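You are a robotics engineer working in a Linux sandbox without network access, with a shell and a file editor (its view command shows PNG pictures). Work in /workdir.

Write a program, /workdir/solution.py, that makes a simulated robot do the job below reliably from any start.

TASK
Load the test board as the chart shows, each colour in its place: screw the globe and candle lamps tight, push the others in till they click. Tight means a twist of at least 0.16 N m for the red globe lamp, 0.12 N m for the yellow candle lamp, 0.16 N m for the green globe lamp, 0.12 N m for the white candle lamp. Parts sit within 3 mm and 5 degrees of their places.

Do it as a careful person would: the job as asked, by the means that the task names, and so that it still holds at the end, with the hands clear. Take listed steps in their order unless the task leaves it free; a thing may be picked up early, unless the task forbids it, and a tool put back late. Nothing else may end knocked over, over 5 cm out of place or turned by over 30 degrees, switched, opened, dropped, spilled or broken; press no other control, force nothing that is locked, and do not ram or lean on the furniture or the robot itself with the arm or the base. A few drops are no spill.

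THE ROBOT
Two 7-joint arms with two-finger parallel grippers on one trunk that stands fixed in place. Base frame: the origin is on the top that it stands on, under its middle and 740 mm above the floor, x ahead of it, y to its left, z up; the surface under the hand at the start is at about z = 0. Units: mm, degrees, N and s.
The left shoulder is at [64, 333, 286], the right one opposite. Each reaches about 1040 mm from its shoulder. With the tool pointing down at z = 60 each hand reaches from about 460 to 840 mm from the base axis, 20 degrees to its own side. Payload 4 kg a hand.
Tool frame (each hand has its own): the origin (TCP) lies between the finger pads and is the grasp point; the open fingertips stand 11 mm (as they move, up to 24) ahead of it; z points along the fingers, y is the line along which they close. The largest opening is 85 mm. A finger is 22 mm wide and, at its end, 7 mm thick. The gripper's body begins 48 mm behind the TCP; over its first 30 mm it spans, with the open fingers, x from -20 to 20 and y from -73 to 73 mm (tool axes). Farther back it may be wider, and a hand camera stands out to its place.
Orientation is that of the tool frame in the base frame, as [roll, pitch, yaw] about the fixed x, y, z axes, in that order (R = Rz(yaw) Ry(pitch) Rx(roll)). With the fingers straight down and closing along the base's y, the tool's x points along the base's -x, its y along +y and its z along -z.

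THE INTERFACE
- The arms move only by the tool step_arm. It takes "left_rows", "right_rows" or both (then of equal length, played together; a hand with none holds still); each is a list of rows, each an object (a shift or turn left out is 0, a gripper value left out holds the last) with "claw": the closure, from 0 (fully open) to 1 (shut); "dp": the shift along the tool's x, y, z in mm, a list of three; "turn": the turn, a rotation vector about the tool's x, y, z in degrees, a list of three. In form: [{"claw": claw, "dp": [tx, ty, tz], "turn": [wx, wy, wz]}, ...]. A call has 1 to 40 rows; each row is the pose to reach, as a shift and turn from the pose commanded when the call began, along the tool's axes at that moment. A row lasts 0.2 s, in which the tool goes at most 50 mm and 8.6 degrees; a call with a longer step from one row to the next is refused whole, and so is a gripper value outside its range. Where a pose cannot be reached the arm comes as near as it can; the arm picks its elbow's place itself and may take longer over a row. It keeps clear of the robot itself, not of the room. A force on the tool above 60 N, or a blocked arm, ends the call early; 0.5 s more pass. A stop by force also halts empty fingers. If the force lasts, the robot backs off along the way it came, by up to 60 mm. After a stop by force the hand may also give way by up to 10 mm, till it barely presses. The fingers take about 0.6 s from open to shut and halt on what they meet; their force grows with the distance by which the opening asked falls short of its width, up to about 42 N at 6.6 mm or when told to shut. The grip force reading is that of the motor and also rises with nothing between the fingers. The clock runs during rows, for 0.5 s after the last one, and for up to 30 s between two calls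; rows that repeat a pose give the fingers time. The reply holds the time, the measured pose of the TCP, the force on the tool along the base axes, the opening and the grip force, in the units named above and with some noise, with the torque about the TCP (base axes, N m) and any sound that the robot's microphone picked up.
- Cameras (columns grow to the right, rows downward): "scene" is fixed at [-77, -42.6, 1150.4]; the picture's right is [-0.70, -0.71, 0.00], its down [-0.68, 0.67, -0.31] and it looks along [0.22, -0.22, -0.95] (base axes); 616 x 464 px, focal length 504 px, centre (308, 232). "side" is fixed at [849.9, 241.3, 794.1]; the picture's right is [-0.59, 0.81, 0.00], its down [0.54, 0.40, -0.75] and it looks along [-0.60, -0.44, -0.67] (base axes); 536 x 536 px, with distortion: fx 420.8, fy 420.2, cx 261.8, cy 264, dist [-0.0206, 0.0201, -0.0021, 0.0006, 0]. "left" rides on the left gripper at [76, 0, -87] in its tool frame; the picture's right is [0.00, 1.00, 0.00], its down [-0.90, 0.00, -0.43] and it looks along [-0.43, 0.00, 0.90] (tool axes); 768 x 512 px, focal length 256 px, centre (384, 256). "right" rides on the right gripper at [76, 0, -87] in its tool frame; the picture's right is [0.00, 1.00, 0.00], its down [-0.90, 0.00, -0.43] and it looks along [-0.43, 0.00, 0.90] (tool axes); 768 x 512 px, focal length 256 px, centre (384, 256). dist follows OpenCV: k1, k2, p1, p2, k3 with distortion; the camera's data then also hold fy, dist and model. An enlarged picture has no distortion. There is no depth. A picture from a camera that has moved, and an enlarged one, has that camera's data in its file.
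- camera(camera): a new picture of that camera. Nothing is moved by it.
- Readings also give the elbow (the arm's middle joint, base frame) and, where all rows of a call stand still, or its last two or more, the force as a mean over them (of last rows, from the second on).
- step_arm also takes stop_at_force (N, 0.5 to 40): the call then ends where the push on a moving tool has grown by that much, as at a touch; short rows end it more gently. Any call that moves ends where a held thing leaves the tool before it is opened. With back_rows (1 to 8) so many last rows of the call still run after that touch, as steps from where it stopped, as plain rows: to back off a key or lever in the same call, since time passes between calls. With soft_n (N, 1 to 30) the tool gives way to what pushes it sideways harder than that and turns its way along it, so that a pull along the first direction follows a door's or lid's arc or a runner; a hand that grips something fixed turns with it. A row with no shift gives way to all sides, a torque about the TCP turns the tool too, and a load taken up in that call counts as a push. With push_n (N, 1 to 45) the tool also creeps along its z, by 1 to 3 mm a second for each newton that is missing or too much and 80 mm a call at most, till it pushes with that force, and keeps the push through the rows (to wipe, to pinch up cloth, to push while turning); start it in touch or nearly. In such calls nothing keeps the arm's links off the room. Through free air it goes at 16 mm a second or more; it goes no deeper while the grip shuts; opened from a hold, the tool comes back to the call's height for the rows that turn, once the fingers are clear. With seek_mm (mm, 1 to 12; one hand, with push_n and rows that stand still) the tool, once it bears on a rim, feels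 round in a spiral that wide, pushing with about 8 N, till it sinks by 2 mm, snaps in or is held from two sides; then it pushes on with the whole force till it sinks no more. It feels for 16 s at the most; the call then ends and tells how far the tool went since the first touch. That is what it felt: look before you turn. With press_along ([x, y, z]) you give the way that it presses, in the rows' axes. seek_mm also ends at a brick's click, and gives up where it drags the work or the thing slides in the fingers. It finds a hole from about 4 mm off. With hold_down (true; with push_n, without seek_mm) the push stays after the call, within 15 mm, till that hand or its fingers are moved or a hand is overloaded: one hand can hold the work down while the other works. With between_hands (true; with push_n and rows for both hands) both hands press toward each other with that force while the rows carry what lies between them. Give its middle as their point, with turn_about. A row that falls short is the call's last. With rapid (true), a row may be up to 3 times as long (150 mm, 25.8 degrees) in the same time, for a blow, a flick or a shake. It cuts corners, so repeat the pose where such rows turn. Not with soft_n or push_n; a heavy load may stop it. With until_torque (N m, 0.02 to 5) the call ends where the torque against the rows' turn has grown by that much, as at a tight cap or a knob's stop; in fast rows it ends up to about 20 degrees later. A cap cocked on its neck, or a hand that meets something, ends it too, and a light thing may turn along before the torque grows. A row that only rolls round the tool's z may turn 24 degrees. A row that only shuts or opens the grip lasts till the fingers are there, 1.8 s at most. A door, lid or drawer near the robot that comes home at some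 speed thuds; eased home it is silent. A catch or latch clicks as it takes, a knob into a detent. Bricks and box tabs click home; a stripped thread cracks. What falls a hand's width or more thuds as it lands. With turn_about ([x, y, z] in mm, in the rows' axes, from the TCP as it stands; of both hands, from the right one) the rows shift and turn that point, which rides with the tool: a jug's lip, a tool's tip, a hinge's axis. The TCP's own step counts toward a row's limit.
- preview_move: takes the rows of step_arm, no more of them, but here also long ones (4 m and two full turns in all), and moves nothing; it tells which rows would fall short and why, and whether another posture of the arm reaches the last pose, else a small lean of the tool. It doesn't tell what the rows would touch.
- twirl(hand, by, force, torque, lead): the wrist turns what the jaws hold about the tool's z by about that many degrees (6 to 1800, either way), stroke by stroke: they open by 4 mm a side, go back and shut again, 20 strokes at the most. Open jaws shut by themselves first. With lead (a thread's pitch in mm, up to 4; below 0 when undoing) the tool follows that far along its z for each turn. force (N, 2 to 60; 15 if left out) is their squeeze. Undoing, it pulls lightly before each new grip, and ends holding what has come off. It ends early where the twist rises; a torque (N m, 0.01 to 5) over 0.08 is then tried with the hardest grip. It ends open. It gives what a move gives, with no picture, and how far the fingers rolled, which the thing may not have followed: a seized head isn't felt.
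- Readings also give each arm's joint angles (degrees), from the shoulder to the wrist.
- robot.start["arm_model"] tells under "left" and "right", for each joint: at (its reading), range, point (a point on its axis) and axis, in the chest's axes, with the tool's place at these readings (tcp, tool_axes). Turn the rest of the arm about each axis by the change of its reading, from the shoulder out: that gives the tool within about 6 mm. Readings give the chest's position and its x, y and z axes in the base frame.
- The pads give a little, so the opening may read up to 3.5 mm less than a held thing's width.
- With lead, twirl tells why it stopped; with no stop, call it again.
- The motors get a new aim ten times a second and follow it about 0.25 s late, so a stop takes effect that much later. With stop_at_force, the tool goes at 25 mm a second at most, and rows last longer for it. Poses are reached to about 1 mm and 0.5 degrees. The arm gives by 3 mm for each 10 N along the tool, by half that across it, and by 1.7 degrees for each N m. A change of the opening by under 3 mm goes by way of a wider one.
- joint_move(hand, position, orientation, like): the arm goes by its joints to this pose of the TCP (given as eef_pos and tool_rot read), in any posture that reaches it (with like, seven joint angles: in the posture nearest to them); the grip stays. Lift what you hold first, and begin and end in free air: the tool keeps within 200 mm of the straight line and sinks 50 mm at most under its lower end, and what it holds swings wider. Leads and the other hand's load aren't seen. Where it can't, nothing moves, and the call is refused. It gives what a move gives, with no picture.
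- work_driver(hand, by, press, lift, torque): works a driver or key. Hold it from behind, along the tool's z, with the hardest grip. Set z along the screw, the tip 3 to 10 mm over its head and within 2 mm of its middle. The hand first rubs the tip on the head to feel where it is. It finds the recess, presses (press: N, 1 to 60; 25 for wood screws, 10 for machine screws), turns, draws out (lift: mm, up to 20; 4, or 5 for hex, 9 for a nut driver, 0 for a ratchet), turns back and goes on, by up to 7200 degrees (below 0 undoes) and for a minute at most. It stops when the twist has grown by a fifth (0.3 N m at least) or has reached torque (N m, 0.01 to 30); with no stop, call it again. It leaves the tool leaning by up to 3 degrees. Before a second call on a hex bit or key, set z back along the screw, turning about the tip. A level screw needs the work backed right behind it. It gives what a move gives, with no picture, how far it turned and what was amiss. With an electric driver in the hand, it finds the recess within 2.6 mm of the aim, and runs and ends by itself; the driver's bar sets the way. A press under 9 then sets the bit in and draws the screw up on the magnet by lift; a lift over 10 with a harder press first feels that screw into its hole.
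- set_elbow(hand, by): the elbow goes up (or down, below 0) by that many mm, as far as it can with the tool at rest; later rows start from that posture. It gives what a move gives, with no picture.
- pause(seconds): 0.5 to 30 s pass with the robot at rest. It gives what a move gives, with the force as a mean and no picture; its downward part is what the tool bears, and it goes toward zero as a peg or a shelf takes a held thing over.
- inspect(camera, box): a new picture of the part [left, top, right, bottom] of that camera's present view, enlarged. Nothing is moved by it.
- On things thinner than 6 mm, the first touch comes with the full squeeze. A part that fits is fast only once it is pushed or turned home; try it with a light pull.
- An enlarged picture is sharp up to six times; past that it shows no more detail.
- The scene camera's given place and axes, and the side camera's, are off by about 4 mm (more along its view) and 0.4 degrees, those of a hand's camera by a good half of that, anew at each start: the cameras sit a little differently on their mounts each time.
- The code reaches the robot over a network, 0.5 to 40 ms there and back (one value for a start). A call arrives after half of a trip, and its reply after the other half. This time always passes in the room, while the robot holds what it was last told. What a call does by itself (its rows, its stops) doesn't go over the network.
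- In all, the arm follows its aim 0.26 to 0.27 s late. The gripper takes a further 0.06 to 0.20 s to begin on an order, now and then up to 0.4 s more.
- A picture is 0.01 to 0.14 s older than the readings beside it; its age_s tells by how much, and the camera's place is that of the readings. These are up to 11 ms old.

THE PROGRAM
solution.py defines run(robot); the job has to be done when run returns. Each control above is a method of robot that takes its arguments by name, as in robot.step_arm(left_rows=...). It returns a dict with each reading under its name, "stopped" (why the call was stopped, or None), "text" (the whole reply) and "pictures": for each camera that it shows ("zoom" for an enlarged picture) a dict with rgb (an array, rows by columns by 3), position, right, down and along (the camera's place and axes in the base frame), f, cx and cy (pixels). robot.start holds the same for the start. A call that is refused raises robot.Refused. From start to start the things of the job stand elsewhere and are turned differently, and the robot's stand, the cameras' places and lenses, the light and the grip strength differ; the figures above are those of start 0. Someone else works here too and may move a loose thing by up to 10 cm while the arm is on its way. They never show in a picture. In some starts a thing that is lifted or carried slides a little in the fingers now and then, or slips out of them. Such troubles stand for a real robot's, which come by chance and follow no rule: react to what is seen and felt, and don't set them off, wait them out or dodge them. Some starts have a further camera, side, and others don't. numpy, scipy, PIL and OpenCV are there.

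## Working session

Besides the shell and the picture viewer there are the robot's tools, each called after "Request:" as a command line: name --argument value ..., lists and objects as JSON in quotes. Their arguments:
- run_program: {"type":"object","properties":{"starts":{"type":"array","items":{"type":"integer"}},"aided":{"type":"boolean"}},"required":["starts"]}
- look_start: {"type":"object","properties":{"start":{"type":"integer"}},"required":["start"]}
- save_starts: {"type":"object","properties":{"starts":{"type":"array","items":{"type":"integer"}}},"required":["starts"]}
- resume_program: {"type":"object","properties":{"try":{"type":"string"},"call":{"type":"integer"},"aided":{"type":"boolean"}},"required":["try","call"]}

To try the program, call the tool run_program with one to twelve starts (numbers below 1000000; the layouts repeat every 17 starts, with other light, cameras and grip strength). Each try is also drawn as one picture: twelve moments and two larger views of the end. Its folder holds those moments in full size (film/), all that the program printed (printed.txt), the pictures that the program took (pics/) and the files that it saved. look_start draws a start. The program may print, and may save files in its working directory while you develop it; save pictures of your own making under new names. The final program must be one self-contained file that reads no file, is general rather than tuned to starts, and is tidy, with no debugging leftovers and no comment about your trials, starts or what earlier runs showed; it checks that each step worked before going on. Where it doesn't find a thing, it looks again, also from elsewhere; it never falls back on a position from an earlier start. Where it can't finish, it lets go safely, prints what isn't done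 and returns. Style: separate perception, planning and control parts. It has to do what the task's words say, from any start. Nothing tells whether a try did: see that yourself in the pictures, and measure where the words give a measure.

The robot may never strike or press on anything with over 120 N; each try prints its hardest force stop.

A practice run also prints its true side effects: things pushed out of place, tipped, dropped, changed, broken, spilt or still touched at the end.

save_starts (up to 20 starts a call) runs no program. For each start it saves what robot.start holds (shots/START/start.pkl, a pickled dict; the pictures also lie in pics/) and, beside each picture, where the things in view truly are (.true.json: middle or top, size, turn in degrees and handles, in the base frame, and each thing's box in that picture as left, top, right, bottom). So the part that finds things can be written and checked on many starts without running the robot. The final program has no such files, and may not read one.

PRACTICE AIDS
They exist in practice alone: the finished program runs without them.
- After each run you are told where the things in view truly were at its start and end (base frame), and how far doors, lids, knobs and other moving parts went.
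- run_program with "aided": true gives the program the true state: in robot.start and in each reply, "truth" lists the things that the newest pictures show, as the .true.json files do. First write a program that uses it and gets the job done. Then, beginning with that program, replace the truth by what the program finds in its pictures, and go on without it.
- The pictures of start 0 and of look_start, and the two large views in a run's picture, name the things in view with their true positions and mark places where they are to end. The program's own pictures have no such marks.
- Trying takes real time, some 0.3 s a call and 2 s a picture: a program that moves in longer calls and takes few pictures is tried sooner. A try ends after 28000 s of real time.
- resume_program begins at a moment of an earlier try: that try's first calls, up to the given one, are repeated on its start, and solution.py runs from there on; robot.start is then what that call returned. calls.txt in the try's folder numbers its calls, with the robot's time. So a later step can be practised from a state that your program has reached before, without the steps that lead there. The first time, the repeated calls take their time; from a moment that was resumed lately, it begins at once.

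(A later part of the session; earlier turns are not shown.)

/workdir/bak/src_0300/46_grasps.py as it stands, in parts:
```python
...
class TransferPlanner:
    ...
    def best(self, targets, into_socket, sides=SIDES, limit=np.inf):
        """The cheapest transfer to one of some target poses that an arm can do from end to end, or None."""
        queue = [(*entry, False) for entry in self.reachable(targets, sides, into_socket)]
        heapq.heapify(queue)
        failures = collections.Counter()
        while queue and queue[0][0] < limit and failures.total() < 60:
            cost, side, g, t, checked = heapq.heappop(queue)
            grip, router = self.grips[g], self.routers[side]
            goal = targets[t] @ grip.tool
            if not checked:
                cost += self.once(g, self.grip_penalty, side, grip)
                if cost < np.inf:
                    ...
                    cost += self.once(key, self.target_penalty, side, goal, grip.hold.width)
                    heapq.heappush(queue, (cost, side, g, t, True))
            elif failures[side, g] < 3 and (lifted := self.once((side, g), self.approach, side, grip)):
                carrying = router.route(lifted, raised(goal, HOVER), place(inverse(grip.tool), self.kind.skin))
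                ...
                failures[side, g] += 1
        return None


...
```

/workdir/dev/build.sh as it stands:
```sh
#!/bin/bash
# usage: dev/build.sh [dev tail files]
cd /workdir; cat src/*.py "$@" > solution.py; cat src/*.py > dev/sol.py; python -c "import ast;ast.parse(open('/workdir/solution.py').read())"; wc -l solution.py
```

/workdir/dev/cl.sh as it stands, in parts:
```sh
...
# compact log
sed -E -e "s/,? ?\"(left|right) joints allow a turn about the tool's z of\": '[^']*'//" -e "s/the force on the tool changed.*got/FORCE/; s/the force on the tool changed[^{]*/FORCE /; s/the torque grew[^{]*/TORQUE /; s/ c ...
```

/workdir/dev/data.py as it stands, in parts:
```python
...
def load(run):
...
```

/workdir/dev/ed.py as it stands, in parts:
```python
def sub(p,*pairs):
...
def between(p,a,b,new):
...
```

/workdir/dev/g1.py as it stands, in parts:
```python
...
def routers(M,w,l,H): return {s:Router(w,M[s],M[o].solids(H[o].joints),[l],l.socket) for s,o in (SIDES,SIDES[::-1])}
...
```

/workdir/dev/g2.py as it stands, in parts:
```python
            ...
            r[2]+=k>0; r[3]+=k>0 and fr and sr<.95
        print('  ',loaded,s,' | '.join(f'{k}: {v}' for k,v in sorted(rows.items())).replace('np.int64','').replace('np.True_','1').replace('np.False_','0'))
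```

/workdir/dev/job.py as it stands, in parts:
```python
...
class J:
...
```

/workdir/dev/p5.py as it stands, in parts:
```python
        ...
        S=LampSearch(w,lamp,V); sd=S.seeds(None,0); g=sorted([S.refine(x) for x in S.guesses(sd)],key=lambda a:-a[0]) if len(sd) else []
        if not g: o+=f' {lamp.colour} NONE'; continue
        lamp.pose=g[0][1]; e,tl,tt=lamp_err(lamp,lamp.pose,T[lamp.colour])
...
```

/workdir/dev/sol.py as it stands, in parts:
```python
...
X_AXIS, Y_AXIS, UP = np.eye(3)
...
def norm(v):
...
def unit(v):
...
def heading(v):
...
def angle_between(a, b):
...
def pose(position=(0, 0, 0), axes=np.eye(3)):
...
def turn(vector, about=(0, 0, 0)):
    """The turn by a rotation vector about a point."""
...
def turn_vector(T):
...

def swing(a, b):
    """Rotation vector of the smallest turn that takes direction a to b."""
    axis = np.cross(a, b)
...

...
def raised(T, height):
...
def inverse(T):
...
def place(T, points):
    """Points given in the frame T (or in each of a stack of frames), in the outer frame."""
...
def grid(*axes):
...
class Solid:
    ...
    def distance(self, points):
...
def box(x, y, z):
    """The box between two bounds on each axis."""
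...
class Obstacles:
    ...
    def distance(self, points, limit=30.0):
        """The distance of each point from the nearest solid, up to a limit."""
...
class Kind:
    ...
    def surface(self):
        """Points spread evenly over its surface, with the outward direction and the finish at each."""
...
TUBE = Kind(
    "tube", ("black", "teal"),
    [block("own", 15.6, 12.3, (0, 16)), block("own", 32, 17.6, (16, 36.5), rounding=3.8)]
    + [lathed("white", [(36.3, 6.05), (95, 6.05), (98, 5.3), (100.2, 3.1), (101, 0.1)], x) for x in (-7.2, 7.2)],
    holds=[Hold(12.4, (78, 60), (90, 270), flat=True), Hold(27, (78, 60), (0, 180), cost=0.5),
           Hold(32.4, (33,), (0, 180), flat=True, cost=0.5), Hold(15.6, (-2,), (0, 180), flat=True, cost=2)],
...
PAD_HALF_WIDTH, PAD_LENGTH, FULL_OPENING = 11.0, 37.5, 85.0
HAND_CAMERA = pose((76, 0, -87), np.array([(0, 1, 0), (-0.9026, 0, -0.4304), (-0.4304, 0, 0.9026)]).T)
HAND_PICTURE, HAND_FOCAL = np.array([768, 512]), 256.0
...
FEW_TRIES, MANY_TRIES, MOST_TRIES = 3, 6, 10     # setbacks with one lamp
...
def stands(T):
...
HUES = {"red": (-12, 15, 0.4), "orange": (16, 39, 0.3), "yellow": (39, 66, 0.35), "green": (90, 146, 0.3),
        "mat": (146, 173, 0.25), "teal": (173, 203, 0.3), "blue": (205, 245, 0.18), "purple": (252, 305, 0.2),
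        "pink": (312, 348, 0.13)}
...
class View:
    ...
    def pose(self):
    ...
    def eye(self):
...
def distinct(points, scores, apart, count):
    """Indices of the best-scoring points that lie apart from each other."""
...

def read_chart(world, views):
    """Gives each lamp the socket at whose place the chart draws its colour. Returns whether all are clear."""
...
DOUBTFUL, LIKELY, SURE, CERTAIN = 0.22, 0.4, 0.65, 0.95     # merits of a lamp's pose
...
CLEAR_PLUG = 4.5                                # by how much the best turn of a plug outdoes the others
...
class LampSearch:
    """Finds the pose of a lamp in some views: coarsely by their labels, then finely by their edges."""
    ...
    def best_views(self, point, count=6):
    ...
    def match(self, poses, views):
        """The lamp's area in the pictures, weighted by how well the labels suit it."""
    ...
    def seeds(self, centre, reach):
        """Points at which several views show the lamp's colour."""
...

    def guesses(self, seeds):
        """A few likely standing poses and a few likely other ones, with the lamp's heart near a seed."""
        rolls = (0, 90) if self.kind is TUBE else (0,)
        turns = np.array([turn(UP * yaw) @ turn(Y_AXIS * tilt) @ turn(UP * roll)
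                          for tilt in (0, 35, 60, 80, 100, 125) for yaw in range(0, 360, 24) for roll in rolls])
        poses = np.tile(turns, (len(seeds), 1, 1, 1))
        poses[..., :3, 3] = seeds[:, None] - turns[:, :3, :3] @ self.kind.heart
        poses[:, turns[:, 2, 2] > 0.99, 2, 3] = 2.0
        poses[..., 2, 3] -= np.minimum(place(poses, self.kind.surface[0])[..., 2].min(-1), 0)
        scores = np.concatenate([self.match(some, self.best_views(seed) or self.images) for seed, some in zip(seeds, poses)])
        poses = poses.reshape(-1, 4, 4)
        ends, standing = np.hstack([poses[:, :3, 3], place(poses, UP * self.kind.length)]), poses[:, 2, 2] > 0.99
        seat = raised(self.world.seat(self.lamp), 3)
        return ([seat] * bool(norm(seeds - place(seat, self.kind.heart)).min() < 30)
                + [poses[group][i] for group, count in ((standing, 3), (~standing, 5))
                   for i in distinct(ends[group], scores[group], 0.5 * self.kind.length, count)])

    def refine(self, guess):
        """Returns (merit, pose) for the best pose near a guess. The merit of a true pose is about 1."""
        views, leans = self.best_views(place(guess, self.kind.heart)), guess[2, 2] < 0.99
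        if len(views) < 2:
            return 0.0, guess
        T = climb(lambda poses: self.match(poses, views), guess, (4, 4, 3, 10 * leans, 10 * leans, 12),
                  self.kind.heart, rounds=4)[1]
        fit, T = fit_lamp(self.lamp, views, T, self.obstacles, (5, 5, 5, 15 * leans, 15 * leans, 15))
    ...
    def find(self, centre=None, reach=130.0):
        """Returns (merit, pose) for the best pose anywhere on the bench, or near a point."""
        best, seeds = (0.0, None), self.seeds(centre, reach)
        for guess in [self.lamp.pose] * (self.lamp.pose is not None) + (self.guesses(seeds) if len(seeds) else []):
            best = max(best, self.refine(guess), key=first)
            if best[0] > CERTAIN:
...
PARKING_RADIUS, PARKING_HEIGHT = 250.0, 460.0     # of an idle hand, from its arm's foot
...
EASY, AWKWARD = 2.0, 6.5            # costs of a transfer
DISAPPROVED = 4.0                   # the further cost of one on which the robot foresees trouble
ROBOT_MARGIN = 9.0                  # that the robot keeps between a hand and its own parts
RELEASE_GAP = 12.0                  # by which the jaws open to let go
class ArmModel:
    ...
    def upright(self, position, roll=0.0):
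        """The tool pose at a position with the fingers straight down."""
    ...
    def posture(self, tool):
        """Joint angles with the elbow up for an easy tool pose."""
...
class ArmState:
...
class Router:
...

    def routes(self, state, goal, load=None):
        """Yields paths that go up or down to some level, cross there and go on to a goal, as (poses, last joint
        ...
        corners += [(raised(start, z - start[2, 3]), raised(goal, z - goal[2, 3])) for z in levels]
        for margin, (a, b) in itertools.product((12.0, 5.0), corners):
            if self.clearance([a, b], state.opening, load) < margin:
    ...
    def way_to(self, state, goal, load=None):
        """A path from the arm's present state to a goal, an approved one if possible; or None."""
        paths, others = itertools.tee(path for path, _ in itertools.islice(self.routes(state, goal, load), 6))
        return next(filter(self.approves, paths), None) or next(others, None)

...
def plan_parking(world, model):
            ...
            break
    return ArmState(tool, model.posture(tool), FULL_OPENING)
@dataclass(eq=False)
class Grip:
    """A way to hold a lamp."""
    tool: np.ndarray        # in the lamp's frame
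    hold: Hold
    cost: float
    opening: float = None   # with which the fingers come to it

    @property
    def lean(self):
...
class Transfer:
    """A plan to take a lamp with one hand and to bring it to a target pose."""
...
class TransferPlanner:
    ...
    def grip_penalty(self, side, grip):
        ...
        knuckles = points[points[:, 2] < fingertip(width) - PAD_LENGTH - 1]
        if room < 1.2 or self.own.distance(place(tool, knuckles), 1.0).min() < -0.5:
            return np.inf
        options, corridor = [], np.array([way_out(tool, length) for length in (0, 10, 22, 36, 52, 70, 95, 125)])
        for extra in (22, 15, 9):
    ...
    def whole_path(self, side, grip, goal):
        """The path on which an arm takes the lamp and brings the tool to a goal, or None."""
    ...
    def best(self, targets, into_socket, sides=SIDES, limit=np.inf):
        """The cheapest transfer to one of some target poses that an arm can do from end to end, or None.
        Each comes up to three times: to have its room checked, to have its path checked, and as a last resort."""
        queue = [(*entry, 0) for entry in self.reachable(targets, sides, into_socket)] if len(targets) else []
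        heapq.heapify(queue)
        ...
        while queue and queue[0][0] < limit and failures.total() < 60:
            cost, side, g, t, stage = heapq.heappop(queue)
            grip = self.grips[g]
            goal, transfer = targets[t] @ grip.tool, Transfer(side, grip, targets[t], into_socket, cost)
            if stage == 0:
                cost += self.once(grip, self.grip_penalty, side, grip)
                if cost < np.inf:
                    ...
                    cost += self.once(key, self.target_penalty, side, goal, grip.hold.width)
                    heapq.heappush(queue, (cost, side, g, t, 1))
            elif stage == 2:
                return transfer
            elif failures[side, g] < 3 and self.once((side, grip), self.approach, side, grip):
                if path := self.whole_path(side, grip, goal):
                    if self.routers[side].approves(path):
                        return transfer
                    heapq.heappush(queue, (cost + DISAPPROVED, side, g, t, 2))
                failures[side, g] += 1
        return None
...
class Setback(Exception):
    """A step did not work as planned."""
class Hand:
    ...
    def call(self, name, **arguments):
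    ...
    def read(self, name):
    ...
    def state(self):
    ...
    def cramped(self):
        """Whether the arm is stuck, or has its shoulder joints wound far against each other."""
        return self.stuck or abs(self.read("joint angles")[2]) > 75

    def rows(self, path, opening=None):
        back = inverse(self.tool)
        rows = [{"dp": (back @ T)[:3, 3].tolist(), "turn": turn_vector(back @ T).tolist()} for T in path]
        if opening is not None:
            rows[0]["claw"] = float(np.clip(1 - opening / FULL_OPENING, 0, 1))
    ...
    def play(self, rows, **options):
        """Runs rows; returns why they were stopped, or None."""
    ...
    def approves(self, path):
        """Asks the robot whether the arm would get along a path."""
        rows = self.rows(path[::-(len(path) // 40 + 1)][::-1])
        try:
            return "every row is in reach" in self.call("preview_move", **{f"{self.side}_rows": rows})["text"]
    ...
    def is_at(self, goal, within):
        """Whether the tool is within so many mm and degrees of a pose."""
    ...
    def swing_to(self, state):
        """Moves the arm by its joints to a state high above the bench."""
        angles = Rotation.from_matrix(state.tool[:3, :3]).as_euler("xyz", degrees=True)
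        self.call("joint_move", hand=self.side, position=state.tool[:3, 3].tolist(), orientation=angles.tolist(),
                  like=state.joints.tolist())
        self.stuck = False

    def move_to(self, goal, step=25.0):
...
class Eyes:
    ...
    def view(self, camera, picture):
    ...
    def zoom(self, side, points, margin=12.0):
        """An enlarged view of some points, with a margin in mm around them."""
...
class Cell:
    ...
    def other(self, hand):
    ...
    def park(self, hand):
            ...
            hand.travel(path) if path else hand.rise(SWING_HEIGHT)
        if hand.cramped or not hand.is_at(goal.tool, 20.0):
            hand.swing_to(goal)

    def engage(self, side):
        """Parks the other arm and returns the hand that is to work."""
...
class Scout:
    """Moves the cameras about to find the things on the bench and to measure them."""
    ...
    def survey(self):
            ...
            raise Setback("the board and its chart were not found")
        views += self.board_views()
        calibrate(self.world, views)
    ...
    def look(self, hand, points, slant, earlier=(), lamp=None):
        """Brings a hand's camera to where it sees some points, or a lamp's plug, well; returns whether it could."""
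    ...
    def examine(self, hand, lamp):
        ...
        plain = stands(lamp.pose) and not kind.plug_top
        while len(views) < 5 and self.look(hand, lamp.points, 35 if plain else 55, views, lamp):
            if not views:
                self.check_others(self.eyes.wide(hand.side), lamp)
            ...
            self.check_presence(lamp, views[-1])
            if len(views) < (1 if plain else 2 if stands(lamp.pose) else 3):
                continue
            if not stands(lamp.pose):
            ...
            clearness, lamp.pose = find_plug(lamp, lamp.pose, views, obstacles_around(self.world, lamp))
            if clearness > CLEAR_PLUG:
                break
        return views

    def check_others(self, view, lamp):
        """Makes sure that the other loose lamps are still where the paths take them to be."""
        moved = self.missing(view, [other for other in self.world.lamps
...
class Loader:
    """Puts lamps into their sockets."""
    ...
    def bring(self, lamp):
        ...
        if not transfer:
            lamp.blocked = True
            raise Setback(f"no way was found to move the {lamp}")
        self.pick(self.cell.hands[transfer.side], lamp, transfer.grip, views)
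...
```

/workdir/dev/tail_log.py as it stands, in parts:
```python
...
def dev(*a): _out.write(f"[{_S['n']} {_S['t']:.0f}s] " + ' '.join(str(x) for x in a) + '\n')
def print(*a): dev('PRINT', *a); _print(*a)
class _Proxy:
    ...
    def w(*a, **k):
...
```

```bash
cd /workdir; cp -r src bak/src_0500; cd dev; python - <<'E'
from ed import *
# 1. preview rows and hard veto
sub('src/00_base.py',('''def swing(a, b):
''','''def unwound(vectors):
    """A series of rotation vectors that goes on smoothly where it passes half a turn."""
    series = [np.zeros(3)]
    for v in vectors:
        series.append(min((v, v - 360 * unit(v)), key=lambda w: norm(w - series[-1])))
    return series[1:]


def swing(a, b):
'''))
sub('src/60_control.py',('''        back = inverse(self.tool)
        rows = [{"dp": (back @ T)[:3, 3].tolist(), "turn": turn_vector(back @ T).tolist()} for T in path]
''','''        steps = inverse(self.tool) @ np.array(path)
        rows = [{"dp": T[:3, 3].tolist(), "turn": v.tolist()} for T, v in zip(steps, unwound(map(turn_vector, steps)))]
'''),('''        """Asks the robot whether the arm would get along a path."""
        rows = self.rows(path[::-(len(path) // 40 + 1)][::-1])
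''','''        """Asks the robot whether the arm would get along a path, as far as that stays short of a full turn."""
        rows = self.rows(path[::-(len(path) // 40 + 1)][::-1])
        rows = list(itertools.takewhile(lambda row: norm(row["turn"]) < 320, rows))
'''),('''        """Whether the arm is stuck, or has its shoulder joints wound far against each other."""
        return self.stuck or abs(self.read("joint angles")[2]) > 75
''','''        """Whether the arm is stuck, has its shoulder joints wound far against each other, or its wrist flipped."""
        joints = self.read("joint angles")
        return self.stuck or abs(joints[2]) > 75 or joints[5] < 0
'''),('''        """Moves the arm by its joints to a state high above the bench."""
        angles = Rotation.from_matrix(state.tool[:3, :3]).as_euler("xyz", degrees=True)
        self.call("joint_move", hand=self.side, position=state.tool[:3, 3].tolist(), orientation=angles.tolist(),
                  like=state.joints.tolist())
        self.stuck = False
''','''        """Moves the arm by its joints to a state high above the bench; returns whether it found a way."""
        angles = Rotation.from_matrix(state.tool[:3, :3]).as_euler("xyz", degrees=True)
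        with contextlib.suppress(Setback):
            self.call("joint_move", hand=self.side, position=state.tool[:3, 3].tolist(), orientation=angles.tolist(),
                      like=state.joints.tolist())
            self.stuck = False
            return True
        return False
'''))
sub('src/40_head.py',('''DISAPPROVED = 4.0                   # the further cost of one on which the robot foresees trouble
''',''))
sub('src/46_grasps.py',('''        Each comes up to three times: to have its room checked, to have its path checked, and as a last resort."""
        queue = [(*entry, 0) for entry''','''        Each comes up twice: to have the room at its ends checked, and to have its path checked."""
        queue = [(*entry, False) for entry'''),
('''            cost, side, g, t, stage = heapq.heappop(queue)
            grip = self.grips[g]
            goal, transfer = targets[t] @ grip.tool, Transfer(side, grip, targets[t], into_socket, cost)
            if stage == 0:
''','''            cost, side, g, t, has_room = heapq.heappop(queue)
            grip, goal = self.grips[g], targets[t] @ self.grips[g].tool
            if not has_room:
'''),('''(cost, side, g, t, 1))
            elif stage == 2:
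                return transfer
''','''(cost, side, g, t, True))
'''),('''                if path := self.whole_path(side, grip, goal):
                    if self.routers[side].approves(path):
                        return transfer
                    heapq.heappush(queue, (cost + DISAPPROVED, side, g, t, 2))
''','''                path = self.whole_path(side, grip, goal)
                if path and self.routers[side].approves(path):
                    return Transfer(side, grip, targets[t], into_socket, cost)
'''),
# 3. palm
('''        if room < 1.2 or self.own.distance(place(tool, knuckles), 1.0).min() < -0.5:
            return np.inf
''','''        under_palm = PALM.distance(place(inverse(grip.tool), self.kind.skin)).min()
        if room < 1.2 or under_palm < 3 or self.own.distance(place(tool, knuckles), 1.0).min() < -0.5:
            return np.inf
'''))
sub('src/10_shapes.py',('''HAND_CAMERA = pose(''','''PALM = box((-20, 20), (-36, 36), (-80, -48))
HAND_CAMERA = pose('''))
# 4. parking
sub('src/44_looks.py',('''    return ArmState(tool, model.posture(tool), FULL_OPENING)
''','''    return ArmState(tool, model.posture(tool), FULL_OPENING)


def stopovers(model):
    """Easy states high in front of an arm, by way of which it may change its posture."""
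    for radius, bearing in ((400, -10), (330, -40), (480, -30)):
        offset = place(turn(UP * bearing * np.sign(model.foot[1])), (radius, 0, PARKING_HEIGHT))
        tool = model.upright(model.foot + offset)
        yield ArmState(tool, model.posture(tool), FULL_OPENING)
'''))
sub('src/70_scout.py',('''        if hand.cramped or not hand.is_at(goal.tool, 20.0):
            hand.swing_to(goal)
''','''        if hand.cramped or not hand.is_at(goal.tool, 20.0):
            if not hand.swing_to(goal) and any(map(hand.swing_to, stopovers(hand.model))):
                hand.swing_to(goal)
'''),
# 2. examine
('''        while len(views) < 5 and self.look(hand, lamp.points, 35 if plain else 55, views, lamp):
''','''        needed = 1 if plain else 2 if stands(lamp.pose) else 3
        while len(views) < 5 and self.look(hand, lamp.points, 35 if plain else 55, views, lamp):
'''),('''            if len(views) < (1 if plain else 2 if stands(lamp.pose) else 3):
''','''            if len(views) < needed:
'''),('''            if clearness > CLEAR_PLUG:
                break
''','''            if clearness > CLEAR_PLUG:
                break
        if len(views) < needed and lamp.tries < MANY_TRIES:
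            hand.stuck = True
            raise Setback(f"the camera did not get a close view of the {lamp}")
'''))
sub('src/74_loader.py',('''            lamp.blocked = True
''','''            lamp.blocked = self.cell.hands[self.cell.active].stuck = True
'''))
# 6. margins
sub('src/42_route.py',('''    def routes(self, state, goal, load=None):''','''    def routes(self, state, goal, load=None, margins=(12.0, 5.0)):'''),
('itertools.product((12.0, 5.0), corners)','itertools.product(margins, corners)'),
('''        paths, others = itertools.tee(path for path, _ in itertools.islice(self.routes(state, goal, load), 6))
''','''        routes = itertools.islice(self.routes(state, goal, load, (12.0, 5.0, 2.0)), 6)
        paths, others = itertools.tee(path for path, _ in routes)
'''))
# 5. guesses
between('src/26_lamps.py','    def guesses(self, seeds):','    def refine(','''    def guesses(self, seeds):
        """Yields likely poses with the lamp's heart near a seed: in its socket, standing, lying flat and leaning."""
        seat = raised(self.world.seat(self.lamp), 3)
        if norm(seeds - place(seat, self.kind.heart)).min() < 30:
            yield seat
        yield from self.best_poses(seeds, grid(range(0, 360, 24), [0], [0]), 3, resting=True)
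        yield from self.best_poses(seeds, grid(range(0, 360, 12), [self.kind.lying_tilt], [90]), 3, resting=True)
        rolls = (0, 90) if self.kind is TUBE else (0,)
        yield from self.best_poses(seeds, grid(range(0, 360, 24), (35, 60, 80, 100, 125), rolls), 4, resting=False)

    def best_poses(self, seeds, angles, count, resting):
        """The few best among the poses with some (yaw, tilt, roll) at each seed, resting on the bench or above it."""
        turns = Rotation.from_euler("ZYZ", angles, degrees=True).as_matrix()
        poses = np.tile(np.eye(4), (len(seeds), len(turns), 1, 1))
        poses[..., :3, :3], poses[..., :3, 3] = turns, seeds[:, None] - turns @ self.kind.heart
        lowest = place(poses, self.kind.surface[0])[..., 2].min(-1)
        poses[..., 2, 3] -= lowest - 1 if resting else np.minimum(lowest, 0)
        scores = np.concatenate([self.match(some, self.best_views(seed) or self.images)
                                 for seed, some in zip(seeds, poses)])
        poses = poses.reshape(-1, 4, 4)
        ends = np.hstack([poses[:, :3, 3], place(poses, UP * self.kind.length)])
        return poses[distinct(ends, scores, 0.5 * self.kind.length, count)]

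''')
sub('src/26_lamps.py',('''        for guess in [self.lamp.pose] * (self.lamp.pose is not None) + (self.guesses(seeds) if len(seeds) else []):
''','''        known = [] if self.lamp.pose is None else [self.lamp.pose]
        for guess in itertools.chain(known, self.guesses(seeds) if len(seeds) else []):
'''))
E
cp sol.py sol_old.py; cd ..; dev/build.sh dev/tail_log.py; cat dev/two.sh
cat > dev/q10.py <<'E'
"survey search on logged runs vs truth"
import sys, importlib
if 'old' in sys.argv: sys.modules['sol']=importlib.import_module('sol_old'); sys.argv.remove('old')
from job import *
for run in sys.argv[1:]:
    j=J(run); ns=[l['n'] for l in j.log if l['tag'] in('survey','board_views','read_chart')]
    views=[j.view(n) for n in ns]
    for l in j.w.lamps: l.pose=None
    T0={}
    for n in ns:
        for t in j.by[n]['state'].get('truth',[]): T0[t['name'].split()[0]]=t
    o=[]; t0=time.process_time()
    for lamp in sorted(j.w.lamps, key=lambda lamp: (lamp.colour not in HUES, lamp.colour)):
        m,T=LampSearch(j.w,lamp,views).find(); lamp.pose=T if m>DOUBTFUL else None; t=T0[lamp.colour]
        if T is None: o.append(f'{lamp.colour} NONE'); continue
        c=lamp.kind.corners; e=norm(place(T,(c.min(0)+c.max(0))/2)-t['centre']); dt=angle_between(T[:3,2],UP)-t['tilt']
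        if t['tilt']>5 or e>4 or abs(dt)>8 or m<0.6: o.append(f"{lamp.colour} m{m:.2f} e{e:.1f} t{t['tilt']}{dt:+.0f}"+(' BAD' if e>6 or abs(dt)>12 else ''))
    print(run,f'{time.process_time()-t0:.0f}s',' | '.join(o),flush=True)
E
cd dev; R="016_start35 016_start37 016_start38 016_start43 016_start45 016_start46 016_start48 016_start49 016_start50 015_start39 013_start18 013_start20 013_start22 013_start26 013_start29 013_start31 013_start32"; (python q10.py $R > /tmp/a.txt & python q10.py old $R > /tmp/b.txt; wait); cat /tmp/a.txt; echo; cat /tmp/b.txt
```

```text
2568 solution.py
#!/bin/bash
cd /workdir; dev/build.sh >/dev/null; cd dev; export OMP_NUM_THREADS=1 OPENBLAS_NUM_THREADS=1
s=$1; shift; a=(); b=(); i=0; for x in "$@"; do if ((i%2)); then b+=($x); else a+=($x); fi; i=$((i+1)); done
python $s "${a[@]}" > ../v/o1.txt 2>&1 & python $s "${b[@]}" > ../v/o2.txt 2>&1; wait; cat ../v/o1.txt ../v/o2.txt
Still running in the background as job /tmp/bash_jobs.1000/d444c2c78988 (pid 7756).
```

```bash
cat /tmp/a.txt; echo; cat /tmp/b.txt
```

```text
016_start35 55s pink m0.90 e0.4 t56-2 | teal m0.58 e0.2 t0+0
016_start37 49s green m0.88 e1.1 t84-1 | pink m0.63 e6.6 t0+0 BAD
016_start38 61s teal m0.41 e1.2 t0+0 | white m1.04 e0.6 t96-0
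016_start43 63s red m0.74 e6.1 t58+14 BAD | teal m0.54 e1.3 t0+0
016_start45 59s blue m0.57 e1.3 t0+0 | teal m1.00 e0.7 t93-1
016_start46 55s red m0.90 e0.8 t78-1 | teal m0.51 e0.7 t0+0
016_start48 57s teal m0.54 e0.5 t0+0 | black m0.93 e1.4 t93-1
016_start49 49s green m0.97 e1.4 t78-1
016_start50 57s blue m0.45 e1.2 t69+3 | teal m0.47 e0.7 t0+0
015_start39 43s black m1.09 e0.7 t93-1
013_start18 54s pink m0.93 e0.8 t56-2
013_start20 57s green m0.74 e1.4 t84-2 | teal m0.54 e0.7 t0+0
013_start22 51s teal m0.56 e0.6 t0+0 | black m1.13 e0.8 t93-1
013_start26 57s pink m0.59 e1.3 t0+0 | red m0.80 e1.6 t58+8 | teal m0.49 e0.4 t0+0
013_start29 54s purple m0.56 e1.9 t0+0 | red m0.93 e0.7 t78-1 | teal m0.56 e0.5 t0+0
013_start31 44s black m1.05 e1.3 t93-1
013_start32 50s green m0.87 e0.4 t78+1 | teal m0.49 e0.5 t0+0

016_start35 44s pink m0.90 e0.4 t56-2 | teal m0.58 e0.2 t0+0
016_start37 40s green m0.86 e1.0 t84-1 | pink m0.63 e6.6 t0+0 BAD
016_start38 49s teal m0.41 e1.2 t0+0 | white m1.06 e0.6 t96-0
016_start43 49s red m0.74 e3.7 t58+8 | teal m0.54 e1.3 t0+0
016_start45 53s blue m0.58 e1.4 t0+0 | teal m0.79 e3.7 t93-1
016_start46 48s red m0.90 e0.8 t78-1 | teal m0.51 e0.8 t0+0
016_start48 43s teal m0.54 e0.5 t0+0 | black m0.63 e9.2 t93-2 BAD
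016_start49 46s green m0.94 e1.4 t78-1 | teal m0.60 e0.8 t0+0
016_start50 49s blue m0.47 e1.3 t69+3 | teal m0.47 e0.7 t0+0
015_start39 41s black m1.04 e0.8 t93-1
013_start18 44s pink m0.93 e0.8 t56-2
013_start20 40s green m0.73 e1.4 t84-2 | teal m0.55 e0.7 t0+0
013_start22 44s teal m0.56 e0.6 t0+0 | black m1.00 e1.0 t93-2
013_start26 48s pink m0.56 e1.3 t0+0 | red m0.81 e1.2 t58+3 | teal m0.49 e0.4 t0+0
013_start29 48s purple m0.57 e2.0 t0+0 | red m0.93 e0.7 t78-1 | teal m0.56 e0.5 t0+0
013_start31 49s black m0.59 e10.7 t93-1 BAD
013_start32 48s green m0.85 e0.4 t78+1 | teal m0.49 e0.5 t0+0
```

```bash
cd /workdir; sed -i 's/(35, 60, 80, 100, 125), rolls), 4, resting=False)/(35, 60, 80, 100, 125), rolls), 5, resting=False)/' src/26_lamps.py
cat > dev/tail_yaw.py <<'E'

_plug = Loader.plug_in
def _p(self, target):
    off = 7.0 if self.load.lamp.colour in ('blue', 'pink', 'black') else -10.0
    dev('YAW OFFSET', off)
    return _plug(self, target @ turn(UP * off))
Loader.plug_in = _p
E
dev/build.sh dev/tail_log.py dev/tail_yaw.py
```

```text
2575 solution.py
```

Request:
run_program --starts '[51]' --aided true

```text
start 51: the program ran to its end; ended at 1254 s after 822 calls; force stops 0; side effects: none; picture: runs/017_start51/film.png
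truly, at the start (base frame, mm): blue spot lamp middle [404.0, -424.0, 24.0], turned -48.0 degrees; orange spot lamp middle [152.0, 67.0, 24.0], turned 104.0 degrees; pink capsule lamp middle [112.0, -631.0, 29.0], turned 102.0 degrees; purple capsule lamp middle [213.0, 154.0, 29.0], turned 55.0 degrees; red globe lamp middle [322.0, -505.0, 50.0], turned -112.0 degrees; yellow candle lamp middle [145.0, -47.0, 47.0], turned 106.0 degrees; green globe lamp middle [398.0, 207.0, 44.0], turned -127.0 degrees; white candle lamp middle [416.0, -313.0, 47.0], turned -49.0 degrees; black tube lamp middle [427.0, 80.0, 51.0], turned -82.0 degrees; teal tube lamp middle [486.0, -654.0, 51.0], turned 72.0 degrees; loading chart middle [564.0, -150.0, 133.0], turned -88.0 degrees; lamp carrier middle [331.0, -593.0, 13.0], turned -86.0 degrees; lamp carrier middle [310.0, 65.0, 13.0], turned -90.0 degrees; parts crate middle [620.0, -710.0, 45.0], turned -92.0 degrees
truly, at the end (base frame, mm): blue spot lamp middle [249.0, -220.0, 52.0], turned -88.0 degrees; orange spot lamp middle [249.0, -340.0, 52.0], turned -90.0 degrees; pink capsule lamp middle [249.0, -160.0, 57.0], turned -85.0 degrees; purple capsule lamp middle [249.0, -280.0, 57.0], turned 89.0 degrees; red globe lamp middle [325.0, -124.0, 72.0], turned -29.0 degrees; yellow candle lamp middle [325.0, -208.0, 75.0], turned -31.0 degrees; green globe lamp middle [325.0, -292.0, 72.0], turned 179.0 degrees; white candle lamp middle [325.0, -376.0, 75.0], turned -52.0 degrees; black tube lamp middle [249.0, -100.0, 79.0], turned -87.0 degrees; teal tube lamp middle [249.0, -400.0, 79.0], turned 86.0 degrees
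Setback: the teal tube lamp did not click in.
Setback: the teal tube lamp did not click in.
Setback: the teal tube lamp did not click in.
All lamps are in their sockets.
```

```bash
cd /workdir; grep -E "YAW|enter|snap|stands_there|measure_held|PRINT|REFUSED" runs/017_start51/dev.txt | sed -e 's/np.float64//g' -e 's/np.int64//g' | awk '/YAW/{f=1} f' | sed -E 's/d \[.*ERR/ERR/; s/\{.stop_at.*heard/heard/; s/\{.push_n.*since/seek since/' | cut -c1-130 | head -90; grep -c PREVIEW runs/017_start51/dev.txt;  grep PREVIEW runs/017_start51/dev.txt | cut -c1-220 | sed -E 's/row [0-9, ]+\(/(/' | head
```

```text
[458 704s] YAW OFFSET 7.0
[459 704s]    measure_held blue q 0.76 ERR(0) [ 0.1  0.1 -0.3] tilt 3 dyaw -0.0 cpu 1.0
[464 710s]    enter 6.5 off [-0.3  0.1] cpu 1.1
[465 728s]     r 4 {'push_n': (14.0), 'press_along': array([ 0.2, -0. ,  1. ]), 'seek_mm': (3)} p [250.6, -220.2, 79.7] w 48.2 F [
[468 731s]    stands_there blue True tip [ 249. -220.   28.] tilt 0.0 yaw 97.0 ERR(0) [ 0.  -0.  -0.5] tilt 0 dyaw 5.0 cpu 0.2
[483 747s]    measure_held teal q 0.54 ERR(0) [-0.   0.1  0.1] tilt 0 dyaw -0.6 cpu 1.2
[485 751s] YAW OFFSET -10.0
[486 751s]    measure_held teal q 0.77 ERR(0) [ 0.2  0.2 -0.2] tilt 0 dyaw -0.2 cpu 1.1
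[491 757s]    enter 15.6 off [2.2 0.9] cpu 1.2
[494 762s]    measure_held teal q 0.74 ERR(0) [-0.4  0.6 -0.3] tilt 0 dyaw -0.1 cpu 1.3
[499 768s]    enter 13.6 off [-0.2 -0.7] cpu 1.3
[502 775s]    measure_held teal q 0.74 ERR(0) [-0.   0.3  0.2] tilt 2 dyaw -0.4 cpu 1.1
[507 781s]    enter 13.5 off [-0.4  0.4] cpu 1.2
[509 787s] PRINT Setback: the teal tube lamp did not click in.
[513 789s]    measure_held teal q 0.54 ERR(0) [0.2 0.7 0.1] tilt 2 dyaw -0.0 cpu 1.3
[536 812s]    measure_held teal q 0.56 ERR(0) [0.4 0.5 0.4] tilt 0 dyaw -0.3 cpu 1.3
[538 815s] YAW OFFSET -10.0
[539 815s]    measure_held teal q 0.78 ERR(0) [-0.5  0.6  0.7] tilt 0 dyaw 0.3 cpu 1.1
[543 820s]    enter 13.7 off [-0.1 -1.3] cpu 1.2
[546 827s]    measure_held teal q 0.76 ERR(0) [-0.1  0.4  0.1] tilt 1 dyaw -0.7 cpu 1.3
[551 833s]    enter 13.5 off [-0.5  0.7] cpu 1.4
[554 837s]    measure_held teal q 0.73 ERR(0) [-0.2  0.5  0. ] tilt 1 dyaw -0.3 cpu 1.4
[556 841s]    enter 14.2 off [ 0.5 -1.4] cpu 1.4
[558 845s] PRINT Setback: the teal tube lamp did not click in.
[562 848s]    measure_held teal q 0.59 ERR(0) [ 0.5  0.8 -0.5] tilt 1 dyaw 0.2 cpu 1.4
[583 869s]    measure_held teal q 0.55 ERR(0) [-0.   0.1  0.5] tilt 0 dyaw -0.1 cpu 1.3
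[585 874s] YAW OFFSET -10.0
[586 874s]    measure_held teal q 0.79 ERR(0) [-0.4 -0.4  0.3] tilt 1 dyaw 0.0 cpu 1.3
[591 881s]    enter 13.6 off [-0.2 -1.1] cpu 1.4
[594 884s]    measure_held teal q 0.77 ERR(0) [0.1 0.9 0.4] tilt 0 dyaw -0.2 cpu 1.3
[599 890s]    enter 13.6 off [-0.1 -0.8] cpu 1.3
[602 895s]    measure_held teal q 0.75 ERR(0) [-0.   0.2 -0.3] tilt 1 dyaw -0.2 cpu 1.4
[607 902s]    enter 13.3 off [-0.4 -0.5] cpu 1.4
[609 908s] PRINT Setback: the teal tube lamp did not click in.
[613 911s]    measure_held teal q 0.55 ERR(0) [-0.3  0.5 -0.9] tilt 2 dyaw -0.8 cpu 1.3
[635 934s]    measure_held teal q 0.40 ERR(0) [-0.4 -1.6  3.4] tilt 6 dyaw 0.4 cpu 1.1
[637 938s] YAW OFFSET -10.0
[638 938s]    measure_held teal q 0.67 ERR(0) [-0.5  1.  -0.6] tilt 5 dyaw -0.2 cpu 1.3
[641 943s]    enter 12.4 off [ 0.5 -0.3] cpu 1.4
[644 950s]    measure_held teal q 0.63 ERR(0) [ 0.1  2.2 -1.7] tilt 6 dyaw -0.3 cpu 1.3
[647 955s]    enter 11.3 off [-0.6  0.2] cpu 1.4
[650 962s]    measure_held teal q 0.62 ERR(0) [ 0.2  1.3 -0.5] tilt 9 dyaw -0.1 cpu 1.3
[655 968s]    enter 11.4 off [-0.8 -0.2] cpu 1.4
[656 986s]     r 4 {'push_n': (14.0), 'press_along': array([0.4, 0. , 0.9]), 'seek_mm': (5)} p [246.4, -402.6, 119.0] w 11.9 F [3.
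[659 988s]    stands_there teal True tip [ 249.1 -400.    28. ] tilt 0.0 yaw 80.0 ERR(0) [ 0.1 -0.  -0.5] tilt 0 dyaw -6.0 cpu 0.2
[677 1005s]    measure_held pink q 0.81 ERR(0) [-0.5  0.1  0.9] tilt 0 dyaw -0.4 cpu 0.7
[680 1013s] YAW OFFSET 7.0
[681 1013s]    measure_held pink q 0.64 ERR(0) [ 0.3 -0.2  0.3] tilt 0 dyaw 0.2 cpu 0.9
[686 1019s]    enter 11.2 off [ 0.2 -0.9] cpu 1.0
[687 1029s]     r 4 {'push_n': (14.0), 'press_along': array([0.2, 0. , 1. ]), 'seek_mm': (3)} p [248.7, -157.6, 79.2] w 16.4 F [-0
[690 1032s]    stands_there pink True tip [ 249. -160.   28.] tilt 0.0 yaw 97.0 ERR(0) [-0. -0.  0.] tilt 0 dyaw 2.0 cpu 0.2
[705 1045s]    measure_held black q 0.62 ERR(0) [-0.  -0.   0.6] tilt 0 dyaw 0.2 cpu 0.7
[707 1048s] YAW OFFSET 7.0
[708 1048s]    measure_held black q 0.70 ERR(0) [ 0.2 -0.5 -0.2] tilt 1 dyaw 0.0 cpu 0.8
[713 1054s]    enter 13.2 off [0.2 0.5] cpu 0.8
[716 1072s]    measure_held black q 0.72 ERR(0) [ 0.2 -0.7 -0.2] tilt 1 dyaw -0.1 cpu 0.8
[721 1078s]    enter 6.8 off [0.1 0.6] cpu 0.9
[724 1096s]    measure_held black q 0.68 ERR(0) [-0.2 -1.2 -1.7] tilt 2 dyaw 0.4 cpu 0.8
[729 1102s]    enter 5.8 off [0.2 0.5] cpu 0.9
[730 1116s]     r 4 {'push_n': (14.0), 'press_along': array([-0., -0.,  1.]), 'seek_mm': (5)} p [248.6, -98.3, 114.2] w 11.9 F [0.
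[733 1118s]    stands_there black True tip [ 249. -100.   28.] tilt 0.0 yaw 97.0 ERR(0) [-0.  -0.  -0.5] tilt 0 dyaw 4.0 cpu 0.2
[753 1144s]    measure_held orange q 0.71 ERR(0) [ 0.  -0.3  0.6] tilt 0 dyaw -1.3 cpu 1.1
[756 1152s] YAW OFFSET -10.0
[757 1152s]    measure_held orange q 0.74 ERR(0) [ 0.4  0.4 -0.1] tilt 0 dyaw -1.2 cpu 1.0
[761 1158s]    enter 6.8 off [-0.   0.2] cpu 1.0
[764 1166s]    measure_held orange q 0.75 ERR(0) [0.2 0.6 0.3] tilt 2 dyaw -0.6 cpu 1.1
[769 1172s]    enter 7.1 off [-0.2 -0.5] cpu 1.1
[772 1179s]    measure_held orange q 0.73 ERR(0) [0.8 0.5 0.1] tilt 3 dyaw -1.0 cpu 1.1
[776 1185s]    enter 8.0 off [ 0.2 -0.4] cpu 1.2
[779 1192s]    measure_held orange q 0.74 ERR(0) [0.9 0.8 0.5] tilt 2 dyaw -0.6 cpu 1.0
[781 1196s]    enter 7.0 off [ 0.  -0.1] cpu 1.0
[782 1199s]     l 4 seek since': '[0.2, 1.0, -6.3]', 'heard': 'snap'}
[785 1202s]    stands_there orange True tip [ 249.1 -340.    28. ] tilt 0.0 yaw -100.0 ERR(0) [ 0.1 -0.  -0.5] tilt 0 dyaw -10.0 c
[805 1223s]    measure_held purple q 0.68 ERR(0) [ 0.1 -0.2  0.8] tilt 0 dyaw 2.6 cpu 0.6
[807 1228s] YAW OFFSET -10.0
[808 1228s]    measure_held purple q 0.65 ERR(0) [-0.1  0.1  0.9] tilt 0 dyaw 2.7 cpu 0.7
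[813 1234s]    enter 11.9 off [ 0.  -0.9] cpu 0.8
[814 1245s]     l 4 seek since': '[-1.5, 1.4, -11.5]', 'heard': 'snap'}
[817 1248s]    stands_there purple True tip [ 249. -280.   28.] tilt 0.0 yaw -100.0 ERR(0) [ 0. -0.  0.] tilt 0 dyaw -9.0 cpu 0.2
[822 1254s] PRINT All lamps are in their sockets.
0
```

```bash
cd /workdir; sed -n '680,692p' runs/017_start51/calls.txt | cut -c1-120; cat dev/tail_probe.py | head -30
```

```text
680 1013.3 s step_arm
681 1013.4 s inspect
682 1015.0 s step_arm
683 1015.8 s step_arm
684 1016.6 s step_arm
685 1017.3 s step_arm
686 1019.0 s step_arm
687 1029.0 s step_arm
688 1030.0 s step_arm
689 1031.5 s step_arm
690 1031.6 s inspect
691 1032.2 s preview_move
692 1033.7 s step_arm


import pickle
def run(robot):
    cell = Cell(robot); rng = np.random.default_rng(1); out = []
    for h in cell.hands.values(): h.rise(SURVEY_HEIGHT)
    cell.world.board = flat_pose(287, 0); cell.world.chart = flat_pose(585, 0)
    for side in ('right', 'left'):
        hand = cell.engage(side); other = cell.other(hand); sg = 1 if side == 'right' else -1
        other.swing_to(plan_parking(cell.world, other.model))
        for name, start, centre in (('other', (270, sg * 130, 230), other.model.foot), ('own', (400, -sg * 333, 230), hand.model.foot), ('post', (300, -sg * 100, 230), np.zeros(3))):
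            T0 = hand.model.upright(np.array(start, float)); hand.rise(330)
            hand.swing_to(ArmState(raised(T0, 110), hand.model.posture(raised(T0, 110)), 85)); hand.move_to(T0); hand.set_opening(50)
            n = 0
            while n < (130 if name != 'post' else 60):
                b = rng.uniform(-100, 100) if name != 'other' else sg * rng.uniform(-130, 40)
                p = centre + place(turn(UP * b), (rng.uniform(20, 130), 0, rng.uniform(40, 300) if rng.random() < .4 else rng.uniform(40, 170)))
                G = hand.model.upright(p, rng.uniform(-130, 130))
                away = unit(np.cross(UP, (p - centre) * (1, 1, 0))); lean = rng.uniform(0, 55) * (rng.random() < .8)
                G = turn(place(turn(UP * rng.uniform(-70, 70)), away) * lean, p) @ G
                path = sweep(hand.tool, G, shift=9, angle=4)
                if len(path) > 40: path = sweep(hand.tool, G, shift=norm(p - hand.tool[:3, 3]) / 38, angle=5)
                if len(path) > 40: continue
                J = []; q = hand.state.joints
                for T in path:
                    r = hand.model.follow(q, [T])
                    if r is None: break
                    q = r[0]; J.append(q)
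                if len(J) < 0.6 * len(path): continue
                path = path[:len(J)]
```

```bash
cd /workdir; cat > solution.py <<'E'
import numpy as np
def run(robot):
    def show(tag, o):
        p = robot.inspect(camera='right', box=[284, 150, 484, 400])
        t = [t for t in p.get('truth', []) if t['name'].startswith('pink')]
        print(tag, o['right_tool_rot'], 'T', o['right_torque'], 'F', o['right_contact_force'], (o['stopped'] or '')[:30], t and (t[0]['yaw'], t[0]['tilt'], t[0]['centre']))
    o = robot.pause(seconds=0.5); show('start', o)
    R = None
    from scipy.spatial.transform import Rotation as Rot
    for a in [2] * 7 + [-2] * 10:
        R = Rot.from_euler('xyz', o['right_tool_rot'], degrees=True).as_matrix()
        axis = -R[2]
        o = robot.step_arm(right_rows=[{'turn': (axis * a).tolist()}] * 3); show(a, o)
    o = robot.step_arm(right_rows=[{'claw': 0.6}]); show('open', o)
E
```

```text
(no output)
```

Request:
resume_program --try "017_start51" --call 687 --aided true

```text
start 51: the program ran to its end; ended at 1093 s after 38 calls; force stops 0; side effects: none; picture: runs/018_start51/film.png
truly, at the start (base frame, mm): blue spot lamp middle [404.0, -424.0, 24.0], turned -48.0 degrees; orange spot lamp middle [152.0, 67.0, 24.0], turned 104.0 degrees; pink capsule lamp middle [112.0, -631.0, 29.0], turned 102.0 degrees; purple capsule lamp middle [213.0, 154.0, 29.0], turned 55.0 degrees; red globe lamp middle [322.0, -505.0, 50.0], turned -112.0 degrees; yellow candle lamp middle [145.0, -47.0, 47.0], turned 106.0 degrees; green globe lamp middle [398.0, 207.0, 44.0], turned -127.0 degrees; white candle lamp middle [416.0, -313.0, 47.0], turned -49.0 degrees; black tube lamp middle [427.0, 80.0,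 51.0], turned -82.0 degrees; teal tube lamp middle [486.0, -654.0, 51.0], turned 72.0 degrees; loading chart middle [564.0, -150.0, 133.0], turned -88.0 degrees; lamp carrier middle [331.0, -593.0, 13.0], turned -86.0 degrees; lamp carrier middle [310.0, 65.0, 13.0], turned -90.0 degrees; parts crate middle [620.0, -710.0, 45.0], turned -92.0 degrees
truly, at the end (base frame, mm): blue spot lamp middle [404.0, -424.0, 24.0], turned -48.0 degrees; orange spot lamp middle [152.0, 67.0, 24.0], turned 104.0 degrees; pink capsule lamp middle [112.0, -631.0, 29.0], turned 102.0 degrees; purple capsule lamp middle [213.0, 154.0, 29.0], turned 55.0 degrees; red globe lamp middle [325.0, -124.0, 72.0], turned -29.0 degrees; yellow candle lamp middle [325.0, -208.0, 75.0], turned -35.0 degrees; green globe lamp middle [279.0, -450.0, 33.0], turned 169.0 degrees; white candle lamp middle [422.0, -227.0, 17.0], turned 107.0 degrees; black tube lamp middle [427.0, 80.0, 51.0], turned -82.0 degrees; teal tube lamp middle [486.0, -654.0, 51.0], turned 72.0 degrees
start [178.1, -15.3, -137.2] T [0.02, -0.02, 0.01] F [-0.3, -0.5, 0.0]  (102.0, 0, [112.0, -631.0, 29.0])
2 [178.2, -15.3, -139.0] T [-0.02, 0.02, -0.01] F [-0.4, -0.8, -0.1]  (102.0, 0, [112.0, -631.0, 29.0])
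2 [178.2, -15.3, -141.3] T [-0.04, 0.0, 0.0] F [0.4, 0.7, -0.2]  (102.0, 0, [112.0, -631.0, 29.0])
2 [177.8, -15.2, -143.2] T [0.01, 0.02, -0.01] F [0.2, -0.4, 0.2]  (102.0, 0, [112.0, -631.0, 29.0])
2 [177.8, -15.2, -145.0] T [0.01, 0.0, -0.02] F [-0.2, 0.4, 0.3]  (102.0, 0, [112.0, -631.0, 29.0])
2 [177.8, -15.3, -147.3] T [-0.01, -0.02, -0.04] F [-0.3, -0.4, 0.0]  (102.0, 0, [112.0, -631.0, 29.0])
2 [177.8, -15.3, -149.2] T [0.01, 0.03, -0.04] F [0.0, 0.3, -0.6]  (102.0, 0, [112.0, -631.0, 29.0])
2 [177.8, -15.3, -151.1] T [0.03, 0.0, 0.02] F [0.4, -0.4, -0.7]  (102.0, 0, [112.0, -631.0, 29.0])
-2 [177.8, -15.3, -149.2] T [-0.02, -0.01, -0.03] F [-0.5, -0.4, 0.6]  (102.0, 0, [112.0, -631.0, 29.0])
-2 [177.8, -15.2, -147.2] T [-0.05, -0.02, 0.02] F [0.4, 0.2, 0.0]  (102.0, 0, [112.0, -631.0, 29.0])
-2 [177.8, -15.2, -145.2] T [-0.03, 0.02, -0.02] F [0.7, 0.2, 0.0]  (102.0, 0, [112.0, -631.0, 29.0])
-2 [177.8, -15.2, -143.2] T [-0.01, 0.0, -0.01] F [0.0, 0.3, 0.0]  (102.0, 0, [112.0, -631.0, 29.0])
-2 [177.8, -15.2, -141.3] T [0.0, -0.01, 0.02] F [0.2, 0.3, 0.5]  (102.0, 0, [112.0, -631.0, 29.0])
-2 [177.7, -15.3, -139.2] T [0.01, 0.03, -0.02] F [-0.1, 0.3, 0.7]  (102.0, 0, [112.0, -631.0, 29.0])
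-2 [177.7, -15.2, -137.4] T [0.04, -0.02, 0.02] F [1.1, -0.5, -0.1]  (102.0, 0, [112.0, -631.0, 29.0])
-2 [177.7, -15.3, -135.1] T [-0.01, -0.03, 0.01] F [0.4, -0.4, 0.4]  (102.0, 0, [112.0, -631.0, 29.0])
-2 [177.7, -15.3, -133.1] T [-0.01, 0.0, 0.01] F [0.6, -0.2, -1.7]  (102.0, 0, [112.0, -631.0, 29.0])
-2 [178.2, -15.4, -131.2] T [-0.03, 0.0, 0.02] F [-0.4, -0.6, -1.1]  (102.0, 0, [112.0, -631.0, 29.0])
open [178.2, -15.4, -131.2] T [-0.03, 0.04, 0.02] F [-0.3, -0.9, 0.0]  (102.0, 0, [112.0, -631.0, 29.0])
```

```bash
cd /workdir; cat > dev/tail_yaw.py <<'E'

_sv = Scout.survey
def _s(self):
    _sv(self)
    for l in self.world.lamps:
        if l.kind.lead or l.colour in ('teal', 'orange'): l.tries = MOST_TRIES
Scout.survey = _s
_lg = Loader.let_go
def _l(self, T):
    hand, lamp = self.load.hand, self.load.lamp
    if lamp.felt_home:
        def show(a):
            self.eyes.zoom(hand.side, self.load.lamp.points * 0 + T[:3, 3], 30); t = _S['truth'][lamp.colour]
            dev('TW', lamp.colour, a, f'{heading(self.load.pose[:3, 0]):.1f}', 'Tz', hand.read('torque')[2], 'F', hand.read('contact_force'), t['yaw'], t['tilt'], _S['n'] - t['n'])
        show(0); T0 = hand.tool
        for a in (3, 6, 9, 6, 3, 0, -3, -6, -9, -6, -3, 0):
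            hand.play(hand.rows([turn(UP * a, T[:3, 3]) @ T0] * 4)); show(a)
    _lg(self, T)
Loader.let_go = _l
E
dev/build.sh dev/tail_log.py dev/tail_yaw.py
```

```text
2587 solution.py
```

Request:
run_program --starts '[58]' --aided true

```text
start 58: the program ran to its end; ended at 333 s after 286 calls; force stops 0; side effects: none; picture: runs/019_start58/film.png
truly, at the start (base frame, mm): blue spot lamp middle [169.0, -330.0, 24.0], turned 44.0 degrees; orange spot lamp middle [288.0, 451.0, 30.0], turned -158.0 degrees; pink capsule lamp middle [221.0, -222.0, 29.0], turned 42.0 degrees; purple capsule lamp middle [408.0, 165.0, 29.0], turned 20.0 degrees; red globe lamp middle [129.0, -216.0, 44.0], turned -45.0 degrees; yellow candle lamp middle [469.0, 436.0, 47.0], turned -135.0 degrees; green globe lamp middle [101.0, 167.0, 44.0], turned 76.0 degrees; white candle lamp middle [440.0, -318.0, 47.0], turned -109.0 degrees; black tube lamp middle [264.0, 294.0, 57.0], turned 146.0 degrees; teal tube lamp middle [365.0, -353.0, 57.0], turned 47.0 degrees; parts crate middle [620.0, -410.0, 45.0], turned -92.0 degrees; loading chart middle [544.0, -46.0, 133.0], turned -88.0 degrees; lamp carrier middle [310.0, -265.0, 13.0], turned -90.0 degrees
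truly, at the end (base frame, mm): blue spot lamp middle [249.0, 80.0, 52.0], turned -90.0 degrees; orange spot lamp middle [288.0, 451.0, 30.0], turned -158.0 degrees; pink capsule lamp middle [249.0, 140.0, 57.0], turned 90.0 degrees; purple capsule lamp middle [249.0, 20.0, 57.0], turned -88.0 degrees; red globe lamp middle [129.0, -216.0, 44.0], turned -45.0 degrees; yellow candle lamp middle [469.0, 436.0, 47.0], turned -135.0 degrees; green globe lamp middle [101.0, 167.0, 44.0], turned 76.0 degrees; white candle lamp middle [440.0, -318.0, 47.0], turned -109.0 degrees; black tube lamp middle [249.0, 200.0, 79.0], turned 90.0 degrees; teal tube lamp middle [365.0, -353.0, 57.0], turned 47.0 degrees
Not done: red globe lamp, green globe lamp, yellow candle lamp, white candle lamp, orange spot lamp, teal tube lamp.
```

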